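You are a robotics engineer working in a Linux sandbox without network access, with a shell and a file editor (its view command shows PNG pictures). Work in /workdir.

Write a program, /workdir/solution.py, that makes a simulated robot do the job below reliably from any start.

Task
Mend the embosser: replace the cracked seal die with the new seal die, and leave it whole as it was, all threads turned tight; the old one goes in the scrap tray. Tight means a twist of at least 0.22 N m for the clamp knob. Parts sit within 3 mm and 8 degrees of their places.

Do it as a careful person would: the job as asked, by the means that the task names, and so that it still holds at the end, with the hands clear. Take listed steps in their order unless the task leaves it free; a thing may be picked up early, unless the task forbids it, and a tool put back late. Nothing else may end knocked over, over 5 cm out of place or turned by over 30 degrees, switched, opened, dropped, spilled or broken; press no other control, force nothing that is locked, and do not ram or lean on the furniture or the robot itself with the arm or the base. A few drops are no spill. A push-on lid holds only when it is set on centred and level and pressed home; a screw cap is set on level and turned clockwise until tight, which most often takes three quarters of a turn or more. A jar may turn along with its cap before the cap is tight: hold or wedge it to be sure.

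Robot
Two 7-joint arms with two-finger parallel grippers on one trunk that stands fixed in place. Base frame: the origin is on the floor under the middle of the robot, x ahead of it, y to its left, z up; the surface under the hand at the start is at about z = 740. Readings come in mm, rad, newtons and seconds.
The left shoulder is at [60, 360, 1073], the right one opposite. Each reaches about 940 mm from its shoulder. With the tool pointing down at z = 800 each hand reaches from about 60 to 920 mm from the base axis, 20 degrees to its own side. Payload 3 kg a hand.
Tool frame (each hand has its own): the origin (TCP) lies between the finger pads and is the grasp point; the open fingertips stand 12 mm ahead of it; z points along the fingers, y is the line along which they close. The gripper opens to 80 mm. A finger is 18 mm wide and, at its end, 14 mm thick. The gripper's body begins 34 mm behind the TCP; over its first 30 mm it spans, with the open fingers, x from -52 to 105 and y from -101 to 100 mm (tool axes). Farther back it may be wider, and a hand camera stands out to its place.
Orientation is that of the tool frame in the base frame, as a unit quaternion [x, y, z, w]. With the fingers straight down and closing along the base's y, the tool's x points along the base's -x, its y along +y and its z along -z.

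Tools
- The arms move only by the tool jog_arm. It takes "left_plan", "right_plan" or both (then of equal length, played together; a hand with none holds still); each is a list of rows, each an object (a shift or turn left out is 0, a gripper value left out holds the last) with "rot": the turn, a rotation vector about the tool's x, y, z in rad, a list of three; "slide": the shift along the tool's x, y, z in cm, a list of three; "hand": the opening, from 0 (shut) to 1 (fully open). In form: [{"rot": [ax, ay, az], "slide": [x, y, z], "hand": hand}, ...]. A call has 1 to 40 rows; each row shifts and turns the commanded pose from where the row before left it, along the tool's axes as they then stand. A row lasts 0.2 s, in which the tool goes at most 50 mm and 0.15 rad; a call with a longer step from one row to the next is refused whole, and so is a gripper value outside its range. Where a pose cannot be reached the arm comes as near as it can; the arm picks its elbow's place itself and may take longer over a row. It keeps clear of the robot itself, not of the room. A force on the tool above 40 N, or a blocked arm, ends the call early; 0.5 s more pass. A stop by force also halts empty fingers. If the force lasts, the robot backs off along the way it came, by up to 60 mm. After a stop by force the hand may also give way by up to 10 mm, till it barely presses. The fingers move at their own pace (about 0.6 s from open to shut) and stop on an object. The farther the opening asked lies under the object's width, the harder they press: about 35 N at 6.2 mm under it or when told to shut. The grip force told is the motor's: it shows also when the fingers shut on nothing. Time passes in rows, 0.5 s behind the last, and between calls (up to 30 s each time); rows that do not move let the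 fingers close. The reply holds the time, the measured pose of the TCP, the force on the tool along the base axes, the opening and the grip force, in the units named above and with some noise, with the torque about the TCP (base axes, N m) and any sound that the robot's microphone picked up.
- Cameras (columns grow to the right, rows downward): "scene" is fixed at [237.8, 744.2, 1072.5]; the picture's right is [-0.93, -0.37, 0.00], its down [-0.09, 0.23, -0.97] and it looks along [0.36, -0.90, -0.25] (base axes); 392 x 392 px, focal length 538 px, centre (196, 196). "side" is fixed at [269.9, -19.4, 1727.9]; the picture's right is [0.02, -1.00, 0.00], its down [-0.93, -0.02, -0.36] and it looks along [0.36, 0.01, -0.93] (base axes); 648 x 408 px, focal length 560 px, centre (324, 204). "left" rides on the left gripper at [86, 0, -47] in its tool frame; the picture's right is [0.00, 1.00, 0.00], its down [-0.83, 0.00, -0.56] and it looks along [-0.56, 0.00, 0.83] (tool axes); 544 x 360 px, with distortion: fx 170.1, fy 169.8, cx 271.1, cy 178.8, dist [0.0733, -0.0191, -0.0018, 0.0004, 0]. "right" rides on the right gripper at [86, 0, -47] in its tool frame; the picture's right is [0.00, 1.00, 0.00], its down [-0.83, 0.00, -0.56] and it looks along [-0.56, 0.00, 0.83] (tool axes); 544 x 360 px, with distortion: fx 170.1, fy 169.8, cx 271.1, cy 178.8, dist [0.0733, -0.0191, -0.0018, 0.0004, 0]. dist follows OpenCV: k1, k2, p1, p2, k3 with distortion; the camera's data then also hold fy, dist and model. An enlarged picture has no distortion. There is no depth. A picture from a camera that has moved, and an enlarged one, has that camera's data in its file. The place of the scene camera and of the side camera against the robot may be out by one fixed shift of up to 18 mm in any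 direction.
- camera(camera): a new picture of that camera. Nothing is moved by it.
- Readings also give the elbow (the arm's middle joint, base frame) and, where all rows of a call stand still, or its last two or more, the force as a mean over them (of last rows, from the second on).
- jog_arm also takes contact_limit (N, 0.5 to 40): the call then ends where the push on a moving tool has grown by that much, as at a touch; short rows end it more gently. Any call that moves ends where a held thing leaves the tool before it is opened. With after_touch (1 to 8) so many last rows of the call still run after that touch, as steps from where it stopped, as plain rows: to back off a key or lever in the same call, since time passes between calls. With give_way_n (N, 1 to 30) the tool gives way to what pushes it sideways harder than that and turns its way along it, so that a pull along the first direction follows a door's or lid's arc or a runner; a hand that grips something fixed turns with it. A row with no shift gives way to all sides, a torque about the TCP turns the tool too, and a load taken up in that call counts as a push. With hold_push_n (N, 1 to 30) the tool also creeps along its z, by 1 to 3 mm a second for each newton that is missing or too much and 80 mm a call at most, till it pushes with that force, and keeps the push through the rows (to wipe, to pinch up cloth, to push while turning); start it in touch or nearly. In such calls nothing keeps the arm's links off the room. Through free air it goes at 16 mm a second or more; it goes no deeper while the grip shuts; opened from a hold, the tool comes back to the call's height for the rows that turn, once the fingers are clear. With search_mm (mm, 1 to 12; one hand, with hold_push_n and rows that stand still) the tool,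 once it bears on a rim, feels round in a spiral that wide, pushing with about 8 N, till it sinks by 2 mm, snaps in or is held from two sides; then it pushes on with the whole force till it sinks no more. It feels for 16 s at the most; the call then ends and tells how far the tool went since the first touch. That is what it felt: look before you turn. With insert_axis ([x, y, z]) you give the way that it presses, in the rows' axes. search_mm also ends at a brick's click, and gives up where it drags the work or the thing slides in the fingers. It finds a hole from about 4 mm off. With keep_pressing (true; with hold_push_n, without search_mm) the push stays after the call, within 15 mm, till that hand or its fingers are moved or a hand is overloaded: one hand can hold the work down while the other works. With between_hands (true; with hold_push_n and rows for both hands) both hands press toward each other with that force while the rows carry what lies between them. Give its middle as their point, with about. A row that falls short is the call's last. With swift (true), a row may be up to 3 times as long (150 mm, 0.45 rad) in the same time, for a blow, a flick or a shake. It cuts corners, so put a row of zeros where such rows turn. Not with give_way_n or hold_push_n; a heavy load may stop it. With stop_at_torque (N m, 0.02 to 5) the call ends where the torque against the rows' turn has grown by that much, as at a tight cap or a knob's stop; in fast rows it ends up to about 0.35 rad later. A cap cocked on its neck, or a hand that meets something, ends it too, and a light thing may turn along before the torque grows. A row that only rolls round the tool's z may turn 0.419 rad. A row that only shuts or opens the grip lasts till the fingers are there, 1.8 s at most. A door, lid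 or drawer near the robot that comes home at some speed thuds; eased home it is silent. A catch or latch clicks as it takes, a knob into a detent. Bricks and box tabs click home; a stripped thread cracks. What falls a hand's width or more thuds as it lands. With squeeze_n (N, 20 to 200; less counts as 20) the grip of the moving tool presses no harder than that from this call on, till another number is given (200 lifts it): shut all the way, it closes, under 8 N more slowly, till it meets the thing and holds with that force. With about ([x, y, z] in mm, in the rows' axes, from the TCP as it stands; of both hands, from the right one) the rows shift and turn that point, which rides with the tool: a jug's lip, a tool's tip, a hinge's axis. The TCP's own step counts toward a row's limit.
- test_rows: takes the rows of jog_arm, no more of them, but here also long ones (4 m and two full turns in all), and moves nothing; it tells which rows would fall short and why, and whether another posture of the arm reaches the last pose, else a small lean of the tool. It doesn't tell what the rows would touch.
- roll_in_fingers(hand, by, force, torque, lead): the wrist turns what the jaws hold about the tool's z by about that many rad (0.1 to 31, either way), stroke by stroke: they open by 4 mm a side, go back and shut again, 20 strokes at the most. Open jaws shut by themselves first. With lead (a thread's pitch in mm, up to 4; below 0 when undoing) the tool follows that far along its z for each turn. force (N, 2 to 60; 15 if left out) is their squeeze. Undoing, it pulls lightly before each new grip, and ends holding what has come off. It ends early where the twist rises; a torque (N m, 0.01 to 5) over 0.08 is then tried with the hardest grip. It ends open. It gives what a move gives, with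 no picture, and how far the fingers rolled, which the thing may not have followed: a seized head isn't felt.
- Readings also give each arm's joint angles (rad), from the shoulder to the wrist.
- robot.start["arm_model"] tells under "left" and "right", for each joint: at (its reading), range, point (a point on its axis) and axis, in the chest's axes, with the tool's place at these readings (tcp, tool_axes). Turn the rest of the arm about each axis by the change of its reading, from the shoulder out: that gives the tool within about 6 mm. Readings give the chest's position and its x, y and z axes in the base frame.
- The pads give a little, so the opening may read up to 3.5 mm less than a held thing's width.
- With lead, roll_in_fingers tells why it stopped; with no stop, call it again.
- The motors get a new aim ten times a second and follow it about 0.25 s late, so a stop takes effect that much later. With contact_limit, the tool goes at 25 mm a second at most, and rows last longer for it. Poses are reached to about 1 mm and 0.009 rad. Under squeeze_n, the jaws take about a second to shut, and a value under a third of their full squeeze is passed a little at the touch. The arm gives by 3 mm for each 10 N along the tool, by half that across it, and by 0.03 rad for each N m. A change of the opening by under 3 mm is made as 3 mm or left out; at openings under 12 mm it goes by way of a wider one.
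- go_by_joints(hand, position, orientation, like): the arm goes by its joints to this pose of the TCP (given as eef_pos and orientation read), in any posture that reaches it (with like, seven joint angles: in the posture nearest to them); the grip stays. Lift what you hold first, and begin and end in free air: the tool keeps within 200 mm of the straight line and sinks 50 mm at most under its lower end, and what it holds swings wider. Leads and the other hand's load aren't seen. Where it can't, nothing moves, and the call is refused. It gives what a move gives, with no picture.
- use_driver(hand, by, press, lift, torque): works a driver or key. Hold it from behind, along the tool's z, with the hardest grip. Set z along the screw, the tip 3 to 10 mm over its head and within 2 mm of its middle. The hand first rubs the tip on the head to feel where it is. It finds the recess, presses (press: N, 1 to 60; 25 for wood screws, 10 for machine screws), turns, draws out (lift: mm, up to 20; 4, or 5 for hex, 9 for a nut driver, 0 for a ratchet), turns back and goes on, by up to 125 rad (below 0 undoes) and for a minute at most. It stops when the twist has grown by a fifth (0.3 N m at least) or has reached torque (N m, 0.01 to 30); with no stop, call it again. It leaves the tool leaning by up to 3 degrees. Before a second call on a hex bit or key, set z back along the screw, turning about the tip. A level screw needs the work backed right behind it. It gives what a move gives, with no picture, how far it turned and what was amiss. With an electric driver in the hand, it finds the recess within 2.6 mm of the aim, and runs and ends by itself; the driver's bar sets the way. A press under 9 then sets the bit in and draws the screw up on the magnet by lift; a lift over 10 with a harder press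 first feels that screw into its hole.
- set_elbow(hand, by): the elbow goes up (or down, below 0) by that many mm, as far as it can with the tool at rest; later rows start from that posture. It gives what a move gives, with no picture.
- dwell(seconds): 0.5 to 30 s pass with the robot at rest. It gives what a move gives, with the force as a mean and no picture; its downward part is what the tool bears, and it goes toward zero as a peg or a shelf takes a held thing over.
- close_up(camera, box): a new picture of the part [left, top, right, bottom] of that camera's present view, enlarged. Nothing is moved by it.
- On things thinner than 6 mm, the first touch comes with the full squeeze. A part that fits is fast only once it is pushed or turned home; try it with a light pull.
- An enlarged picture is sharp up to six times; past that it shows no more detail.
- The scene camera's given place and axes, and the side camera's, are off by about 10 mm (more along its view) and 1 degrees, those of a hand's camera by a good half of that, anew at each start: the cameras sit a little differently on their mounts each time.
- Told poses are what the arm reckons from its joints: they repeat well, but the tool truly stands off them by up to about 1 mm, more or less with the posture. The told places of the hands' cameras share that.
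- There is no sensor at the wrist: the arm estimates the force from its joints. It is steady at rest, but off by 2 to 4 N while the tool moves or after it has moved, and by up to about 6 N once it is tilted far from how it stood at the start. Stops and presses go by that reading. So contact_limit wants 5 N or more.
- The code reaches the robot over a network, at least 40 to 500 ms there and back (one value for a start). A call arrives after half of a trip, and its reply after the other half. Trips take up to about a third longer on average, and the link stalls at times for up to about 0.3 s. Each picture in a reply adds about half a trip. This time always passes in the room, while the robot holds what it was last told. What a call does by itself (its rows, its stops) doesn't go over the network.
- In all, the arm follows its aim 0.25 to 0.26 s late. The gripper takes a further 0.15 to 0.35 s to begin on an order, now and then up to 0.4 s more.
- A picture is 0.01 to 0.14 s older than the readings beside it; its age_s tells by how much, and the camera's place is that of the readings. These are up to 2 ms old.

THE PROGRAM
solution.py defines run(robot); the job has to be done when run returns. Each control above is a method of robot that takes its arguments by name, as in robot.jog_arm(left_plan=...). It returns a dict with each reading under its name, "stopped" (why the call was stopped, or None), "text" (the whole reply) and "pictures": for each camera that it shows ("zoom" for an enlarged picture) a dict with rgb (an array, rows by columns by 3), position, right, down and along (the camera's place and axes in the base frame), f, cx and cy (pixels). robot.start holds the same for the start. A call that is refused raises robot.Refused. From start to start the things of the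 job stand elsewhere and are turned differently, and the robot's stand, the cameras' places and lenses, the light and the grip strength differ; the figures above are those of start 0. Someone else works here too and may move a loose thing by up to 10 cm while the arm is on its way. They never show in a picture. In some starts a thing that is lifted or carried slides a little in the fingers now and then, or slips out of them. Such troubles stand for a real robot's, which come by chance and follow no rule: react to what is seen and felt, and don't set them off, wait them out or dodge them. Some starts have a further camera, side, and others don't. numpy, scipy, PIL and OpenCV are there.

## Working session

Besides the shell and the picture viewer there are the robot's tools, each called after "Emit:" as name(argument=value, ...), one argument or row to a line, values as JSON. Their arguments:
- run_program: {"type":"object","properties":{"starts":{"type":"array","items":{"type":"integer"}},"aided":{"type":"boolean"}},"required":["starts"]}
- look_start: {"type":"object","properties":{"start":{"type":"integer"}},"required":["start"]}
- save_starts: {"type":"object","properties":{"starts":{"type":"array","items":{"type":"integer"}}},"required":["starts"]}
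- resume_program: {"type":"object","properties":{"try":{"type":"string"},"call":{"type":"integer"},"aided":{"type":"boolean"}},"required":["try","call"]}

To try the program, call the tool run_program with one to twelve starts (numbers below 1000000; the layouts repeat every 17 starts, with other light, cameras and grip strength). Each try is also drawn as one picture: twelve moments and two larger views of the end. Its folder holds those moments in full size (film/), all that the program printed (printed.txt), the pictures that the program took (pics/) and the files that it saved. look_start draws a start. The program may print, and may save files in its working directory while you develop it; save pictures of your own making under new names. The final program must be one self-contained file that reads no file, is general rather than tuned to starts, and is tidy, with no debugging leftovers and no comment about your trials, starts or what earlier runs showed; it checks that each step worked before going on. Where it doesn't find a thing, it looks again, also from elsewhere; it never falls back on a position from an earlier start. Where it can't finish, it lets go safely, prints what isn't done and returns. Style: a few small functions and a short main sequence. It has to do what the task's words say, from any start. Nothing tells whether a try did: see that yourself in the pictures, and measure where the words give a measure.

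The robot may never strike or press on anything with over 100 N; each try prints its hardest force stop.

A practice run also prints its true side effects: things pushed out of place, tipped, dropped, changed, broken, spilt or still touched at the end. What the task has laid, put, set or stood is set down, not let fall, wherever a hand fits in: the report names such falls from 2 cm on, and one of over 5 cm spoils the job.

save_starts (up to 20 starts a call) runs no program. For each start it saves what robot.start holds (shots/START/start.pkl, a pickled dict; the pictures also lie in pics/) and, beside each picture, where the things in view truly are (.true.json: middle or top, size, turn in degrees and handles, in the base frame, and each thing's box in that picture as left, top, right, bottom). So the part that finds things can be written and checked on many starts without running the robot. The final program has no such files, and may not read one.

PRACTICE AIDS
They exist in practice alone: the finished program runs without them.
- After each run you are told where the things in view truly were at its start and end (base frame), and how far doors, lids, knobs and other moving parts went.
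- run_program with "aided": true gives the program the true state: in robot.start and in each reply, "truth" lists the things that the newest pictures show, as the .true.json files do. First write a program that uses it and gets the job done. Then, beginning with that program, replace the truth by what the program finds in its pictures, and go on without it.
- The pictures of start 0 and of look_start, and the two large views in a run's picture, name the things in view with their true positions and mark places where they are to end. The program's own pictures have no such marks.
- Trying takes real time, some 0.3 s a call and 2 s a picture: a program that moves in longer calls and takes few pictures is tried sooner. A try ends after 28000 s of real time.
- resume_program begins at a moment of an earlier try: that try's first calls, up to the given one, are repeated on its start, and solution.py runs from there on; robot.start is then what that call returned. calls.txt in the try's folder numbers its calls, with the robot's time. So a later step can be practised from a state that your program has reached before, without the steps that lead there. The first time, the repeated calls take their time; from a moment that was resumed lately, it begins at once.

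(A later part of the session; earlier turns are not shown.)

```bash
cd /workdir && ls dev && wc -l dev/*.py && cat dev/a_geom.py dev/b_vision.py
```

```text
a_geom.py
b_vision.py
build.sh
c_move.py
clean.py
col.py
d_task.py
dims.py
dims2.py
e1.py
e2.py
e3.py
e4.py
e5.py
e6.py
e7.py
e8.py
feat.py
ld.py
lg.sh
lib0.py
mont.py
t_ov.py
t_plan.py
t_survey.py
z_dev.py
   144 dev/a_geom.py
   166 dev/b_vision.py
   172 dev/c_move.py
   789 dev/clean.py
    21 dev/col.py
   307 dev/d_task.py
    86 dev/dims.py
    88 dev/dims2.py
    14 dev/e1.py
    14 dev/e2.py
    26 dev/e3.py
    20 dev/e4.py
    28 dev/e5.py
    11 dev/e6.py
    23 dev/e7.py
    15 dev/e8.py
    16 dev/feat.py
    38 dev/ld.py
    52 dev/lib0.py
    14 dev/mont.py
    11 dev/t_ov.py
    33 dev/t_plan.py
    14 dev/t_survey.py
    70 dev/z_dev.py
  2172 total
"""Mend the embosser: knob off, head off, cracked die to the tray, new die in, head on, knob tight.

Things are found with the hand cameras by fitting their outlines; lengths are in mm, angles in rad,
poses are 4 x 4 matrices in the base frame.
"""
from collections import namedtuple
from itertools import product

import cv2
import numpy as np
from numpy.linalg import inv, norm
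from scipy.ndimage import map_coordinates
from scipy.spatial.transform import Rotation

TABLE_Z = 740.0
SIDE = {"left": 1, "right": -1}
DOWN = np.diag([-1.0, 1.0, -1.0, 1.0])
THREAD_PITCH, THREAD_LENGTH, TIGHT_TORQUE = 1.25, 7.0, 0.35
TRIES = 6


class Mishap(Exception):
    """A step did not work; it may be tried again."""


class Failure(Exception):
    """A step cannot be done."""


# ---------------------------------------------------------------- poses

def rigid(shift, turn):
    pose = np.eye(4)
    pose[:3, :3], pose[:3, 3] = turn.as_matrix(), shift
    return pose


def frame(x=0.0, y=0.0, z=0.0, yaw=0.0, tilt=0.0):
    return rigid([x, y, z], Rotation.from_euler("ZY", [yaw, tilt]))


def screw(six):
    return rigid(six[:3], Rotation.from_rotvec(six[3:]))


def apply(pose, points):
    return points @ pose[:3, :3].T + pose[:3, 3]


def raised(pose, by):
    return frame(z=by) @ pose


def wrap(angle):
    return (angle + np.pi) % (2 * np.pi) - np.pi


def heading(pose):
    return np.arctan2(-pose[0, 1], pose[1, 1])


def apart(a, b):
    """Distance and angle between two poses."""
    return norm(a[:3, 3] - b[:3, 3]), Rotation.from_matrix(a[:3, :3].T @ b[:3, :3]).magnitude()


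def turns(count):
    return np.arange(count) * 2 * np.pi / count


# ---------------------------------------------------------------- shapes: lists of (corners of a convex solid, colour)

TABLE, RED, BRASS, BLACK, GREY, STEEL, FACE = range(7)
EDGE_WEIGHTS = np.array([[0, 0, 0], [1, 0, 0], [0, 1, 0], [0, 0, -0.6], [1.2, -1.2, 0], [-1, 0, 0], [1, 0.5, 0.4]])


def disc(radius, x=0.0, y=0.0, corners=24):
    return np.c_[x + radius * np.cos(turns(corners)), y + radius * np.sin(turns(corners))]


def oblong(half_x, half_y, x=0.0, cut=0.0):
    return np.array([[x + i * (half_x - a), j * (half_y - cut + a)] for i, j, a in product((-1, 1), (-1, 1), (0, cut))])


def prism(outline, *heights):
    return np.vstack([np.c_[outline, np.full(len(outline), z)] for z in heights])


DIE_OUTLINE = np.maximum(disc(21, corners=48), [-16, -np.inf])
DIE = [(prism(DIE_OUTLINE, 0, 5.9), BRASS), (prism(DIE_OUTLINE, 5.9, 16), BRASS)]
DOME = np.vstack([prism(disc(18 * np.cos(a), -40), 72 + 9.5 * np.sin(a)) for a in np.linspace(-1.2, 1.2, 7)])
SHAPES = {
    "base": [(np.r_[prism(oblong(77, 42, -3, 1.7), 1.7, 18), prism(oblong(75.3, 40.3, -3, 1.7), 0, 19.7)], RED),
             (prism(oblong(11.6, 64), 0, 4), RED),
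             (prism(disc(5, 0, 54), 7), STEEL), (prism(disc(5, 0, -54), 7), STEEL),
             (prism(disc(28.5, -40), 26), STEEL),
             (prism(disc(23, 40), 20, 40), RED),
             (prism(oblong(8.5, 8.5, 40), 40, 64, 87), STEEL), (prism(disc(4, 40), 87, 104), STEEL)],
    "head": [(prism(disc(20, -40), 0, 8), BRASS),
             (prism(oblong(24, 14), 22, 48), RED),
             (prism(oblong(17.6, 17.6, 40, 1), 0, 25, 50), RED),
             (prism(disc(18, -40), 18, 50), RED),
             (DOME, BLACK)],
    "knob": [(prism(disc(12, corners=8), 0, 8), BLACK), (prism(disc(18.3, corners=8), 8, 24), BLACK)],
    "old die": DIE,
    "new die": DIE,
    "tray": [(np.r_[prism(oblong(49, 64, cut=5), 0), prism(oblong(50.5, 65.5, cut=5), 28)], GREY)],
}
HOME = {"old die": frame(-40, 0, 20), "new die": frame(-40, 0, 20), "head": frame(0, 0, 40), "knob": frame(40, 0, 90)}

Grip = namedtuple("Grip", "width x z yaws")
GRIPS = {"knob": Grip(36, 0, 19, turns(8) + np.pi / 8), "head": Grip(28, 6, 42, [np.pi]),
         "old die": Grip(41, 0, 19, turns(24)), "new die": Grip(41, 0, 19, turns(24))}


def placed(shape, pose):
    return [(apply(pose, corners), colour) for corners, colour in shape]


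def corners_of(shape):
    return np.vstack([corners for corners, _ in shape])


def along(polygon, sides, step):
    """Evenly spaced points on a closed polygon whose sides have these lengths, and the side of each."""
    way = np.r_[0, np.cumsum(sides)]
    steps = np.arange(step / 2, way[-1], step)
    points = [np.interp(steps, way, np.r_[axis, axis[0]]) for axis in polygon.T]
    return np.array(points).T, np.searchsorted(way, steps) - 1


def rims(shape):
    """Points along the level edges of an upright shape."""
    points = []
    for corners, _ in shape:
        for z in np.unique(corners[:, 2]):
            level = corners[corners[:, 2] == z]
            level = level[cv2.convexHull(np.float32(level[:, :2]), returnPoints=False)[:, 0]]
            points.append(along(level, norm(np.roll(level, -1, 0) - level, axis=1), 8)[0])
    return np.vstack(points)


RIMS = {name: rims(shape) for name, shape in SHAPES.items()}


# ---------------------------------------------------------------- seeing

ALIKE = np.float32([[1, 0, 0, 0.4, 0, 0], [0, 1, 0, 0, 0, 0], [0, 0, 1, 0, 0, 0], [0, 0, 0, 1, 0.5, 0], [0, 0, 0, 0.7, 1, 0]])


class View:
    """A hand camera's picture as colour tones (red, yellow, light), with the camera's geometry."""

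    def __init__(self, picture, mount, screen=()):
        rgb, f, self.screen = picture["rgb"], picture["f"], list(screen)
        self.f, self.centre, self.mount = f, np.array([picture["cx"], picture["cy"]]) - 0.5, mount
        self.told = rigid(picture["position"], Rotation.from_matrix(
            np.array([picture["right"], picture["down"], picture["along"]]).T))
        if "dist" in picture:
            lens = np.array([[f, 0, picture["cx"]], [0, picture["fy"], picture["cy"]], [0, 0, 1]])
            plain = np.array([[f, 0, picture["cx"]], [0, f, picture["cy"]], [0, 0, 1]])
            maps = cv2.initUndistortRectifyMap(lens, np.array(picture["dist"], float), None, plain,
                                               rgb.shape[1::-1], cv2.CV_32FC1)
            rgb = cv2.remap(rgb, *maps, cv2.INTER_LINEAR, borderMode=cv2.BORDER_REPLICATE)
        r, g, b = np.moveaxis(cv2.GaussianBlur(rgb.astype(np.float32), (0, 0), 1.0) + 8, 2, 0)
        self.tones = np.log([r / g, g / b, r + g + b])
        self.size = np.array(rgb.shape[1::-1])

    def camera(self):
        return self.told @ screw(self.mount)

    def depth(self, points):
        return apply(inv(self.camera()), points)[..., 2]

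    def pixels(self, points):
        seen = apply(inv(self.camera()), points)
        return seen[..., :2] / np.maximum(seen[..., 2:], 5) * self.f + self.centre

    def ground(self, pixel, z):
        """The point at height z that is seen at this pixel."""
        camera = self.camera()
        ray = camera[:3, :3] @ np.r_[(pixel - self.centre) / self.f, 1]
        return camera[:3, 3] + ray * (z - camera[2, 3]) / min(ray[2], -1e-3)

    def colours(self):
        """Each pixel's colour class, judged against the green table; for wide pictures."""
        green = self.tones[1] - self.tones[0]
        table = (green > 0.15) & (green < 0.55) & (self.tones[0] < 0.03)
        red, yellow, light = self.tones - np.median(self.tones[:, table], axis=1)[:, None, None]
        return np.select([yellow > 0.22, red > 0.42, light < -0.6, red - yellow > 0.16],
                         [BRASS, RED, BLACK, GREY], TABLE)


def paint(view, shape, corner=(0, 0), size=None):
    """Draw the solids from the lowest up: an image of their indices, with -1 for the background."""
    canvas = np.full((view.size if size is None else size)[::-1], -1, np.int16)
    for index in np.argsort([corners[:, 2].max() for corners, _ in shape], kind="stable"):
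        hull = cv2.convexHull(np.round((view.pixels(shape[index][0]) - corner) * 16).astype(np.int32))
        cv2.fillConvexPoly(canvas, hull, int(index), shift=4)
    return canvas


def match(view, colours, shape, window):
    """Slide the drawn shape, with a band of table round it, over the window: best agreement and pixel shift."""
    pixels = view.pixels(corners_of(shape))
    band = int(np.clip(np.ptp(pixels, axis=0).min() / 6, 3, 10))
    corner = np.floor(pixels.min(0)).astype(int) - band - 1
    size = np.ceil(pixels.max(0)).astype(int) + band + 2 - corner
    if size.max() > 500:
        return 0.0, np.zeros(2)
    drawn = np.array([min(colour, GREY) for _, colour in shape] + [TABLE])[paint(view, shape, corner, size)]
    body = drawn != TABLE
    rim = cv2.dilate(body.astype(np.uint8), cv2.getStructuringElement(cv2.MORPH_ELLIPSE, (2 * band + 1,) * 2)) > body
    weight = 0.6 * body / max(body.sum(), 1) + 0.4 * rim / max(rim.sum(), 1)
    shift = np.float32([[1, 0, window - corner[0]], [0, 1, window - corner[1]]])
    area = cv2.warpAffine(colours.astype(np.uint8), shift, tuple(size + 2 * window), flags=cv2.INTER_NEAREST, borderValue=STEEL)
    score = sum(cv2.matchTemplate(ALIKE[colour][area], np.float32(weight * (drawn == colour)), cv2.TM_CCORR)
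                for colour in np.unique(drawn))
    _, best, _, where = cv2.minMaxLoc(score)
    return best, np.array(where) - window


def recognise(view, shape, colour, rests, allowed):
    """Try the shape in each resting pose on each blob of its colour: the best agreement and pose."""
    colours, best = view.colours(), (0.0, None)
    _, _, stats, centres = cv2.connectedComponentsWithStats(np.uint8(colours == colour))
    for stat, centre in zip(stats[1:], centres[1:]):
        spot = view.ground(centre, TABLE_Z + np.ptp(corners_of(shape)[:, 2]) / 3)
        full = np.prod(np.ptp(corners_of(shape)[:, :2], axis=0) * view.f / view.depth(spot))
        if not (0.15 * full < stat[4] < 5 * full and allowed(spot)):
            continue
        for rest in rests:
            pose = frame(spot[0], spot[1], TABLE_Z) @ rest
            for window in (int(stat[2:4].max() / 3) + 3, 3):
                score, shift = match(view, colours, placed(shape, pose), window)
                middle = apply(pose, corners_of(shape)).mean(0)
                pose = frame(*(view.ground(view.pixels(middle) + shift, middle[2]) - middle)) @ pose
                if score < best[0] - 0.1:
                    break
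            best = max(best, (score, pose), key=lambda found: found[0])
    return best


def outline(view, shape):
    """Points where the shape's solids meet another colour in the view, with outward normals and colours."""
    solids = shape + view.screen
    canvas, found = paint(view, solids), []
    colours = np.array([colour for _, colour in solids] + [TABLE])
    tops = np.array([corners[:, 2].max() for corners, _ in solids] + [-np.inf])
    for index, (corners, colour) in enumerate(shape):
        hull = corners[cv2.convexHull(np.float32(view.pixels(corners)), returnPoints=False)[:, 0]]
        sides = view.pixels(np.roll(hull, -1, 0)) - view.pixels(hull)
        points, side = along(hull, norm(sides, axis=1), 5)
        normals = sides[side, ::-1] * [1, -1]
        normals /= norm(normals, axis=1, keepdims=True)
        pixels = view.pixels(points)
        inner, outer = (canvas[tuple(np.clip(np.round(pixels + d * normals), 0, view.size - 1).astype(int).T[::-1])]
                        for d in (-3, 3))
        keep = ((pixels > 6) & (pixels < view.size - 7)).all(1) & (inner == index)
        keep &= (colours[outer] != colour) & (tops[outer] <= tops[index])
        found.append((points[keep], normals[keep], np.full(keep.sum(), colour)))
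    return [np.concatenate(column) for column in zip(*found)]


def edges(view, shape, reach):
    """For each outline point the strongest edge of its colour within reach: points, normals, pixels, seen."""
    points, normals, colours = outline(view, shape)
    span = np.ceil(reach * view.f / view.depth(corners_of(shape).mean(0)).clip(40)) + 2
    across = np.arange(-span, span + 0.1, 0.5)
    lines = view.pixels(points)[:, None] + across[:, None] * normals[:, None]
    tones = [map_coordinates(tone, lines.T[::-1], order=1, mode="nearest").T for tone in view.tones]
    profile = np.einsum("cnk,nc->nk", tones, EDGE_WEIGHTS[colours])
    drop = (profile[:, :-4] - profile[:, 4:]) * (1 - 0.5 * (across[2:-2] / span) ** 2)
    best = drop.argmax(1)
    return points, normals, lines[np.arange(len(points)), best + 2], drop.max(1) > 0.06


def fit(views, shape, pose, spread, mount=None, reaches=(6, 5, 4, 3, 2, 1.5, 1.5)):
    """Pull the shape's outline onto the edges: the pose, and the share of the outline that is then seen.

    spread tells how freely the pose may shift and turn along its own axes. With mount, the views'
    camera mount is corrected as well.
    """
    spread = np.r_[spread, [] if mount is None else [3, 3, 5, 0.01, 0.01, 0.01]]

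    def moved(x):
        if mount is not None:
            mount[:] = (x * spread)[6:]
        return pose @ screw((x * spread)[:6])

    def misses(x):
        now = moved(x)
        return np.concatenate([((view.pixels(apply(now, points)) - pixels) * normals).sum(1)[seen]
                               * view.depth(now[:3, 3]).clip(60) / view.f
                               for view, points, normals, pixels, seen in marks])

    x = np.zeros(len(spread))
    for reach in reaches:
        now, marks = moved(x), []
        for view in views:
            points, *rest = edges(view, placed(shape, now), reach)
            marks.append((view, apply(inv(now), points), *rest))
        miss = misses(x)
        slopes = np.array([misses(x + 1e-3 * step) - miss for step in np.eye(len(x))]).T * 1e3
        step = np.zeros_like(x)
        for _ in range(6):
            weighted = slopes.T / (1 + ((miss + slopes @ step) * 4 / reach) ** 2)
            step = -np.linalg.solve(weighted @ slopes + np.eye(len(x)), weighted @ miss + x)
        x = x + step
    return moved(x), np.sum(abs(misses(x)) < 0.8) / max(sum(len(mark[1]) for mark in marks), 1)
```

```bash
cd /workdir && cat dev/c_move.py dev/d_task.py
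```

```text
# ---------------------------------------------------------------- moving

MAP_X, MAP_Y = np.meshgrid(np.arange(200, 1100, 10.0), np.arange(-700, 700, 10.0), indexing="ij")
MAP = np.dstack([MAP_X, MAP_Y, np.full_like(MAP_X, TABLE_Z)])
Hold = namedtuple("Hold", "name inside width")


def shoulder(hand):
    return np.array([60.0, 360.0 * SIDE[hand], 1073.0])


def twist(hand, pose):
    """How far the last wrist joint would stand from the middle of its range."""
    x, y, _ = pose[:3, 3] - shoulder(hand)
    return wrap(heading(pose) - np.arctan2(y, x) + 0.865 * SIDE[hand])


def strain(hand, pose):
    """0 for an easy pose, more near the arm's limits, infinite beyond them."""
    back = shoulder(hand) - pose[:3, 3] + 207 * pose[:3, 2]
    depth = back @ pose[:3, 2]
    stretch = np.hypot(depth, norm(back - depth * pose[:3, 2]) - 88)
    turned = abs(twist(hand, pose))
    if stretch > 714 or turned > 2.72:
        return np.inf
    return max(0, stretch - 670) / 12 + max(0, turned - 2.2) * 3


def gripper(opening):
    """Boxes (low corner, high corner) round the fingers, body, wrist and camera, in the tool frame."""
    return np.array([[[-10, -opening / 2 - 15, -8], [10, -opening / 2, 12]],
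                     [[-10, opening / 2, -8], [10, opening / 2 + 15, 12]],
                     [[-11, -opening / 2 - 27, -34], [11, opening / 2 + 27, -8]],
                     [[-22, -103, -60], [22, 103, -34]],
                     [[-31, -105, -108], [31, 105, -60]],
                     [[-53, -18, -108], [108, 18, -42]],
                     [[-45, -105, -165], [45, 105, -108]],
                     [[-110, -110, -330], [110, 110, -165]]])


def gap(pose, boxes, points):
    """The least distance from the points to the boxes that ride with this pose."""
    local = apply(inv(pose), points[norm(points[:, :2] - pose[:2, 3], axis=1) < 260])[:, None]
    outside = np.maximum(0, np.maximum(boxes[:, 0] - local, local - boxes[:, 1]))
    return np.sqrt((outside ** 2).sum(2).min(initial=1e4))


def between(hand, start, goal, step):
    """Poses along the straight way, turning the way round that the wrist allows."""
    turn = wrap(heading(goal) - heading(start))
    turn -= 2 * np.pi * np.round((turn - twist(hand, goal) + twist(hand, start)) / (2 * np.pi))
    lean = Rotation.from_matrix((inv(start) @ frame(yaw=-turn) @ goal)[:3, :3]).as_rotvec()
    shift = goal[:3, 3] - start[:3, 3]
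    count = int(max(norm(shift) / step, (abs(turn) + norm(lean)) / 0.14)) + 1
    return [rigid(start[:3, 3] + t * shift, Rotation.from_rotvec([0, 0, t * turn])
                  * Rotation.from_matrix(start[:3, :3]) * Rotation.from_rotvec(t * lean))
            for t in np.linspace(0, 1, count + 1)]


class Cell:
    """The robot, one hand at work at a time, and what it has learnt about the table."""

    def __init__(self, robot):
        self.robot, self.readings = robot, dict(robot.start)
        self.hand, self.held = None, None
        self.mounts = {hand: np.zeros(6) for hand in SIDE}
        self.bases = {}
        self.loose = {}
        self.base, self.fitted = None, {"old die", "head", "knob"}
        self.bare = np.zeros(MAP_X.shape, bool)

    def call(self, control, **arguments):
        reply = getattr(self.robot, control)(**arguments)
        self.readings.update(reply)
        if self.held and self.opening() < self.held.width - 6:
            self.loose[self.held.name] = frame(*(self.tool() @ self.held.inside)[:2, 3], TABLE_Z)
            name, self.held = self.held.name, None
            raise Mishap(f"the {name} slipped out of the fingers")
        return reply

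    def jog(self, rows, **options):
        return self.call("jog_arm", **{self.hand + "_plan": rows}, **options)

    def tool(self):
        return rigid(self.readings[self.hand + "_eef_pos"], Rotation.from_quat(self.readings[self.hand + "_orientation"]))

    def opening(self):
        return self.readings[self.hand + "_opening"]

    def pose(self, name):
        if name == "base":
            return self.base
        return self.base @ HOME[name] if name in self.fitted else self.loose[name]

    def assembly(self):
        return SHAPES["base"] + [solid for name in sorted(self.fitted) for solid in placed(SHAPES[name], HOME[name])]

    def things(self, without=None):
        """Points on all known things."""
        names = list(self.loose) + (["base", *self.fitted] if self.base is not None else [])
        return np.vstack([np.zeros((0, 3))] + [apply(self.pose(name), RIMS[name]) for name in names if name != without])

    def obstacles(self, without=None):
        """Points on the known things, and on a steep slope that rises over all that was never seen as bare table."""
        height = np.minimum(21 * cv2.distanceTransform(np.uint8(~self.bare), cv2.DIST_L2, 3), 300)
        slope = (height > 25) & (height < 300)
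        return np.r_[self.things(without), MAP[slope] + height[slope, None] * [0, 0, 1]]

    def move(self, goal, step=40, **options):
        """Go straight to the goal; True where a touch ended the move."""
        path = between(self.hand, self.tool(), goal, step)
        steps = [inv(a) @ b for a, b in zip(path, path[1:])]
        rows = [{"slide": (s[:3, 3] / 10).tolist(), "rot": Rotation.from_matrix(s[:3, :3]).as_rotvec().tolist()}
                for s in steps]
        for first in range(0, len(rows), 40):
            if self.jog(rows[first:first + 40], **options)["stopped"]:
                if "contact_limit" in options:
                    return True
                break
        distance, angle = apart(self.tool(), goal)
        if distance > 6 or angle > 0.08:
            raise Mishap("the arm stopped short of its goal")
        return False

    def travel(self, goal):
        """Go up, across at the lowest height that clears everything, and down."""
        start, boxes, points = self.tool(), gripper(self.opening()), self.obstacles()
        if self.held:
            load = apply(self.held.inside, RIMS[self.held.name])
            boxes = np.r_[boxes, [[load.min(0), load.max(0)]]]
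        if apart(start, goal)[1] > 0.1 or norm((start - goal)[:2, 3]) > 5:
            for z in np.arange(max(start[2, 3], goal[2, 3]), TABLE_Z + 400, 10):
                ends = [raised(pose, z - pose[2, 3]) for pose in (start, goal)]
                if all(gap(pose, boxes, points) > 14 for pose in between(self.hand, *ends, 10)):
                    break
            for end, neighbour in zip(ends, (start, goal)):
                if abs(end[2, 3] - neighbour[2, 3]) > 1:
                    self.move(end, 25 if self.held else 40)
        self.move(goal, 25 if self.held else 40)

    def grip(self, opening):
        self.jog([{"hand": min(opening / 80, 1.0)}])

    def stand_back(self):
        self.move(raised(self.tool(), max(0, TABLE_Z + 230 - self.tool()[2, 3])))
        self.move(frame(560, 500 * SIDE[self.hand], TABLE_Z + 240) @ DOWN)

    def look(self, points=None):
        """A wide view, whose bare table goes on the map, or an enlarged view of these points."""
        mount = self.mounts[self.hand]
        if points is None:
            view = View(self.call("camera", camera=self.hand)["pictures"][self.hand], mount)
            table = cv2.erode(np.uint8(view.colours() == TABLE), np.ones((3, 3)), borderValue=0)
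            table[int(0.8 * len(table)):] = 0
            self.bare |= cv2.remap(table, np.float32(view.pixels(MAP)), None, cv2.INTER_NEAREST) > 0
            return view
        wide = self.wide_view()
        pixels = wide.pixels(points)
        half = np.clip((np.ptp(pixels, axis=0) / wide.size).max() * 0.5 + 0.04, 0.12, 0.5) * wide.size
        middle = np.clip((pixels.min(0) + pixels.max(0)) / 2, half, wide.size - half)
        box = np.round(np.r_[middle - half, middle + half]).astype(int).tolist()
        return View(self.call("close_up", camera=self.hand, box=box)["pictures"]["zoom"], mount)

    def wide_view(self):
        """The geometry of the hand's camera as it now stands, without a new picture."""
        start = self.robot.start
        view = View(start["pictures"][self.hand], self.mounts[self.hand])
        first = rigid(start[self.hand + "_eef_pos"], Rotation.from_quat(start[self.hand + "_orientation"]))
        view.told = self.tool() @ inv(first) @ view.told
        return view


# ---------------------------------------------------------------- finding

FLAT = [6, 6, 0.01, 1e-4, 1e-4, 0.3]
LOOKS = {"base": (RED, 24), "head": (RED, 24), "tray": (GREY, 24), "knob": (BLACK, 5), "old die": (BRASS, 8), "new die": (BRASS, 8)}


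def spot(cell, view, name, near=(620, 0), within=480):
    """Recognise a thing in a wide view and note its rough pose; False if it is not there."""
    colour, count = LOOKS[name]
    others = [cell.pose(other)[:2, 3] for other in ("old die", "new die") if other != name and
              (other in cell.loose or other in cell.fitted and cell.base is not None)]
    score, pose = recognise(view, cell.assembly() if name == "base" else SHAPES[name], colour,
                            [frame(yaw=yaw) for yaw in turns(count)],
                            lambda p: p[0] > 300 and norm(p[:2] - near) < within
                            and all(norm(p[:2] - other) > 25 for other in others))
    if score < 0.7:
        return False
    if name == "base":
        cell.base = pose
    else:
        cell.loose[name] = pose
    local = apply(inv(pose), MAP)[..., :2]
    cell.bare |= ((local > RIMS[name][:, :2].min(0) - 25) & (local < RIMS[name][:, :2].max(0) + 25)).all(2)
    return True


def survey(cell, names):
    """Look with both hands' cameras from where they stand, and search for what they do not show."""
    missing = set(names)
    for cell.hand in SIDE:
        view = cell.look()
        missing -= {name for name in sorted(missing) if spot(cell, view, name)}
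    for name in sorted(missing):
        search(cell, name)


def search(cell, name):
    """Look over the table from above, from one place after another, till the thing is seen."""
    hands = [cell.hand] if cell.held else sorted(SIDE, key=lambda hand: hand != cell.hand)
    for hand, (x, y, yaw) in product(hands, [(600, 100, 0), (480, 200, 0), (640, 250, -1.2), (600, -80, 0.6)]):
        use(cell, hand)
        goal = frame(x, y * SIDE[hand], TABLE_Z + 310, yaw * SIDE[hand], 0.15) @ DOWN
        cell.move(raised(cell.tool(), max(0, goal[2, 3] - cell.tool()[2, 3])))
        cell.move(goal)
        if spot(cell, cell.look(), name):
            return
    raise Failure(f"the {name} could not be found")


def use(cell, hand):
    """Make this the working hand, with the other one out of its way."""
    cell.hand = "left" if hand == "right" else "right"
    if abs(cell.tool()[1, 3]) < 450:
        cell.stand_back()
    cell.hand, cell.base = hand, cell.bases.get(hand, cell.base)


def viewpoint(cell, target, yaw, aside=60):
    """A clear pose, turned about like this, that holds the camera over the target or that far short of it."""
    points, boxes, options = cell.obstacles(), gripper(80), []
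    for turn, height, back, way in product(turns(12), (100, 140, 180), (30, 60, 90, 120), (0, 50, 100, 150)):
        cost = abs(wrap(turn)) * 1.5 + height / 60 + abs(back - aside) / 25 + way / 20
        home = shoulder(cell.hand)[:2] - target[:2]
        pose = frame(*(target[:2] + way * home / norm(home)), target[2] + height, yaw + turn) @ frame(86 - back) @ DOWN
        options.append((cost + strain(cell.hand, pose), pose))
    for cost, pose in sorted(options, key=lambda option: option[0]):
        if cost < np.inf and gap(pose, boxes, points) > (60 if cell.held else 25):
            return pose
    raise Mishap("there is no place to look from")


def calibrate(cell):
    """See the embosser from several sides, to learn both its pose and how this hand's camera sits."""
    views, side = [], -SIDE[cell.hand]
    for yaw, aside in ((-1.0 * side, 30), (0, 90), (1.4 * side, 60), (2.9 * side, 120)):
        cell.travel(viewpoint(cell, cell.base[:3, 3] + [0, 0, 60], yaw, aside))
        views.append(cell.look(apply(cell.base, corners_of(cell.assembly()))))
    starts = [fit(views, cell.assembly(), cell.base @ frame(yaw=yaw), [15, 15, 0.01, 1e-4, 1e-4, 0.3], reaches=(16, 10, 7))
              for yaw in (-0.1, 0, 0.1)]
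    rough = max(starts, key=lambda start: start[1])[0]
    base, seen = fit(views, cell.assembly(), rough, FLAT, cell.mounts[cell.hand], (10, 7, 4, 2, 1.5))
    if seen < 0.5:
        cell.mounts[cell.hand][:] = 0
        raise Mishap("the embosser's outline does not fit the pictures")
    cell.base = cell.bases[cell.hand] = base


def measure(cell, name, yaws=(0,)):
    """Fit a loose thing in an enlarged view from where the hand stands; False if it is not where it was."""
    pose = cell.loose[name]
    view = cell.look(apply(pose, RIMS[name]))
    found, seen = max((fit([view], SHAPES[name], pose @ frame(yaw=yaw), FLAT) for yaw in yaws), key=lambda f: f[1])
    if seen > 0.45:
        cell.loose[name] = found
    return seen > 0.45


def locate(cell, name):
    """Measure a loose thing from right above it, following it if it has been moved."""
    for _ in range(4):
        before = cell.loose[name]
        cell.travel(viewpoint(cell, before[:3, 3] + [0, 0, RIMS[name][:, 2].max()], heading(cell.tool())))
        if not spot(cell, cell.look(), name, before[:2, 3], 170):
            hand = cell.hand
            search(cell, name)
            use(cell, hand)
        elif apart(before, cell.loose[name])[0] < 40:
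            if measure(cell, name, turns(8) if "die" in name else (-0.15, 0, 0.15)):
                return
    raise Mishap(f"the {name} could not be measured")


def inspect_load(cell):
    """Measure how the held thing now sits in the fingers."""
    name, pose = cell.held.name, cell.tool() @ cell.held.inside
    view = cell.look(apply(pose, RIMS[name]))
    found, seen = fit([view], SHAPES[name], pose, [2, 0.3, 2, 0.005, 0.05, 0.05], reaches=(6, 4, 3, 2, 1.5, 1.5))
    return found, seen


# ---------------------------------------------------------------- planning

def effort(hand, pose, opening, points):
    """The cost of having the fingers at this pose: the arm's strain and the want of room."""
    cost = strain(hand, pose)
    if cost < np.inf:
        room = gap(pose, gripper(opening), points[points[:, 2] > pose[2, 3] - 10])
        cost += max(0, 25 - room) / 4 if room > 3 else np.inf
    return cost


def grasps(name, upright):
    grip = GRIPS[name]
    for yaw, tilt in product(grip.yaws, (0,) if upright else (0, -0.13, 0.13, -0.26, 0.26, 0.45)):
        yield 8 * abs(tilt) + (1.5 * abs(wrap(2 * yaw)) if "die" in name else 0), frame(grip.x, 0, grip.z, yaw, tilt) @ DOWN


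def plan(cell, name, goals, hands, upright=False):
    """The cheapest (hand, tool pose on the thing, goal) that takes the thing to one of the goals, or None."""
    points, opening = cell.obstacles(without=name), GRIPS[name].width + 10
    if cell.held:
        picks = [(0, cell.hand, inv(cell.held.inside))]
    else:
        picks = [(cost + effort(hand, cell.pose(name) @ grasp, opening, points) + 0.5 * (hand != cell.hand), hand, grasp)
                 for hand, (cost, grasp) in product(hands, grasps(name, upright))]
    least, best = np.inf, None
    for pick_cost, hand, grasp in sorted(picks, key=lambda pick: pick[0]):
        for goal_cost, goal in sorted(goals, key=lambda goal: goal[0]):
            if pick_cost + goal_cost >= least:
                break
            cost = pick_cost + goal_cost + effort(hand, goal @ grasp, opening, points)
            if cost < least:
                least, best = cost, (hand, grasp, goal)
    return best


def resting_places(cell, name):
    """Roomy places on the table, with costs that favour those within both hands' easy reach."""
    points, goals = cell.obstacles(without=name)[::2, :2], []
    now = cell.tool() @ cell.held.inside if cell.held else cell.pose(name)
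    for place in MAP[::3, ::3][cell.bare[::3, ::3]]:
        reach = np.array([norm((place - shoulder(hand))[:2]) for hand in SIDE])
        room = norm(points - place[:2], axis=1).min() - RIMS[name][:, 0].max()
        if room > 35 and place[0] > 420 and reach.min() > 440 and reach.max() < 900:
            cost = (norm((place - now[:3, 3])[:2]) / 200 + max(0, 75 - room) / 10
                    + np.maximum(0, abs(reach - 630) - 110).sum() / 30)
            goals += [(cost + abs(wrap(yaw)), frame(*place, heading(cell.base) + yaw)) for yaw in turns(8)]
    return goals


def targets(cell, name, where):
    if where == "table":
        return resting_places(cell, name)
    if where == "tray":
        return [(np.hypot(x, y) / 12, cell.loose["tray"] @ frame(x, y, 4, yaw))
                for x, y, yaw in product((-14, 0, 14), (-24, -12, 0, 12, 24), turns(12))]
    if name == "knob":
        return [(0, cell.base @ HOME[name] @ frame(z=THREAD_LENGTH, yaw=yaw)) for yaw in turns(16)]
    return [(0, cell.base @ HOME[name])]


def route(cell, name, where, hands):
    """Plan to take the thing there in one go or, failing that, to a better place on the table."""
    for place, upright in ((where, where == "embosser" or name in cell.fitted), ("table", name in cell.fitted)):
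        best = plan(cell, name, targets(cell, name, place), hands, upright)
        if best:
            return place, *best
    raise Mishap(f"the {name} cannot be reached")


# ---------------------------------------------------------------- handling

def pick(cell, name, where):
    use(cell, route(cell, name, where, SIDE)[1])
    if cell.hand not in cell.bases:
        calibrate(cell)
    if where == "tray":
        locate(cell, "tray")
    if name in cell.loose:
        locate(cell, name)
    grasp, width = route(cell, name, where, [cell.hand])[2], GRIPS[name].width
    cell.grip(width + 11)
    cell.travel(raised(cell.pose(name) @ grasp, 60 if name == "head" else 35))
    if name in cell.loose and not measure(cell, name):
        raise Mishap(f"the {name} has been moved")
    goal = cell.pose(name) @ grasp
    cell.move(raised(goal, 22), 15)
    if cell.move(goal, 4, contact_limit=7) and cell.tool()[2, 3] > goal[2, 3] + 3:
        raise Mishap(f"the fingers met something over the {name}")
    pose = cell.pose(name)
    if name == "knob" and name in cell.fitted:
        unscrew(cell)
        pose = cell.tool() @ inv(grasp)
    cell.grip(0)
    if abs(cell.opening() - width) > 4:
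        raise Mishap(f"the fingers did not close on the {name}")
    cell.held = Hold(name, inv(cell.tool()) @ pose, cell.opening())
    lift = 75 if name == "head" and name in cell.fitted else 20
    cell.fitted.discard(name)
    cell.loose.pop(name, None)
    cell.move(raised(cell.tool(), lift), 6)
    inspect_load(cell)


def unscrew(cell):
    for _ in range(6):
        reply = cell.call("roll_in_fingers", hand=cell.hand, by=-31, lead=-THREAD_PITCH, force=30)
        if "come off" in (reply["stopped"] or ""):
            return
    raise Mishap("the knob did not come off")


def tighten(cell):
    rolled = 0.0
    for _ in range(5):
        reply = cell.call("roll_in_fingers", hand=cell.hand, by=31, lead=THREAD_PITCH, force=15, torque=TIGHT_TORQUE)
        if reply["stopped"]:
            return
    raise Mishap("the knob did not get tight")


def sink(cell, name, goal):
    """Lower the held part into its fit, feeling for the opening where it lands on a rim."""
    for _ in range(5):
        cell.move(raised(cell.tool(), goal[2, 3] - 2.5 - cell.tool()[2, 3]), 3, contact_limit=5)
        if cell.tool()[2, 3] < goal[2, 3] + 2:
            return
        cell.jog([{}] * 5, hold_push_n={"head": 2, "knob": 5}.get(name, 8), search_mm=3)
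    raise Mishap(f"the {name} did not go into its place")


def put(cell, name, where):
    """Set the held thing down; True if that is where it was meant to go."""
    place, _, grasp, goal = route(cell, name, where, [cell.hand])
    rim = {"head": 64, "knob": 7}.get(name, 6) if place == "embosser" else 24 if place == "tray" else 0
    cell.travel(raised(goal @ grasp, rim + 20))
    if place == "tray":
        before = cell.loose["tray"]
        if not measure(cell, "tray") or apart(before, cell.loose["tray"])[0] > 6:
            locate(cell, "tray")
            raise Mishap("the tray has been moved")
    inspect_load(cell)
    goal = goal @ grasp
    cell.move(raised(goal, rim + 6), 8)
    if place == "embosser":
        sink(cell, name, goal)
    elif cell.move(raised(goal, -4), 3, contact_limit=6) and cell.tool()[2, 3] > goal[2, 3] + 5:
        raise Mishap(f"the {name} met something on the way down")
    pose, cell.held = cell.tool() @ cell.held.inside, None
    if place == "embosser":
        cell.fitted.add(name)
        if name == "knob":
            tighten(cell)
    else:
        cell.loose[name] = frame(*pose[:2, 3], TABLE_Z + 4 * (place == "tray"), heading(pose))
    cell.grip(GRIPS[name].width + 11)
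    cell.move(raised(cell.tool(), 60), 15)
    return place == where


def bring(cell, name, where):
    for _ in range(TRIES):
        try:
            if not cell.held:
                pick(cell, name, where)
            if put(cell, name, where):
                return
        except Mishap as mishap:
            print("Trying again:", mishap)
            if not cell.held:
                cell.grip(max(cell.opening(), GRIPS[name].width + 11))
            cell.jog([{"slide": [0, 0, -1]}] * 4)
    raise Failure(f"the {name} could not be brought to the {where}")


STEPS = [("knob", "table"), ("head", "table"), ("old die", "tray"),
         ("new die", "embosser"), ("head", "embosser"), ("knob", "embosser")]


def run(robot):
    cell = Cell(robot)
    survey(cell, ["base", "tray", "new die"])
    for name, where in STEPS:
        bring(cell, name, where)
    cell.stand_back()
    print("The embosser is mended.")
```

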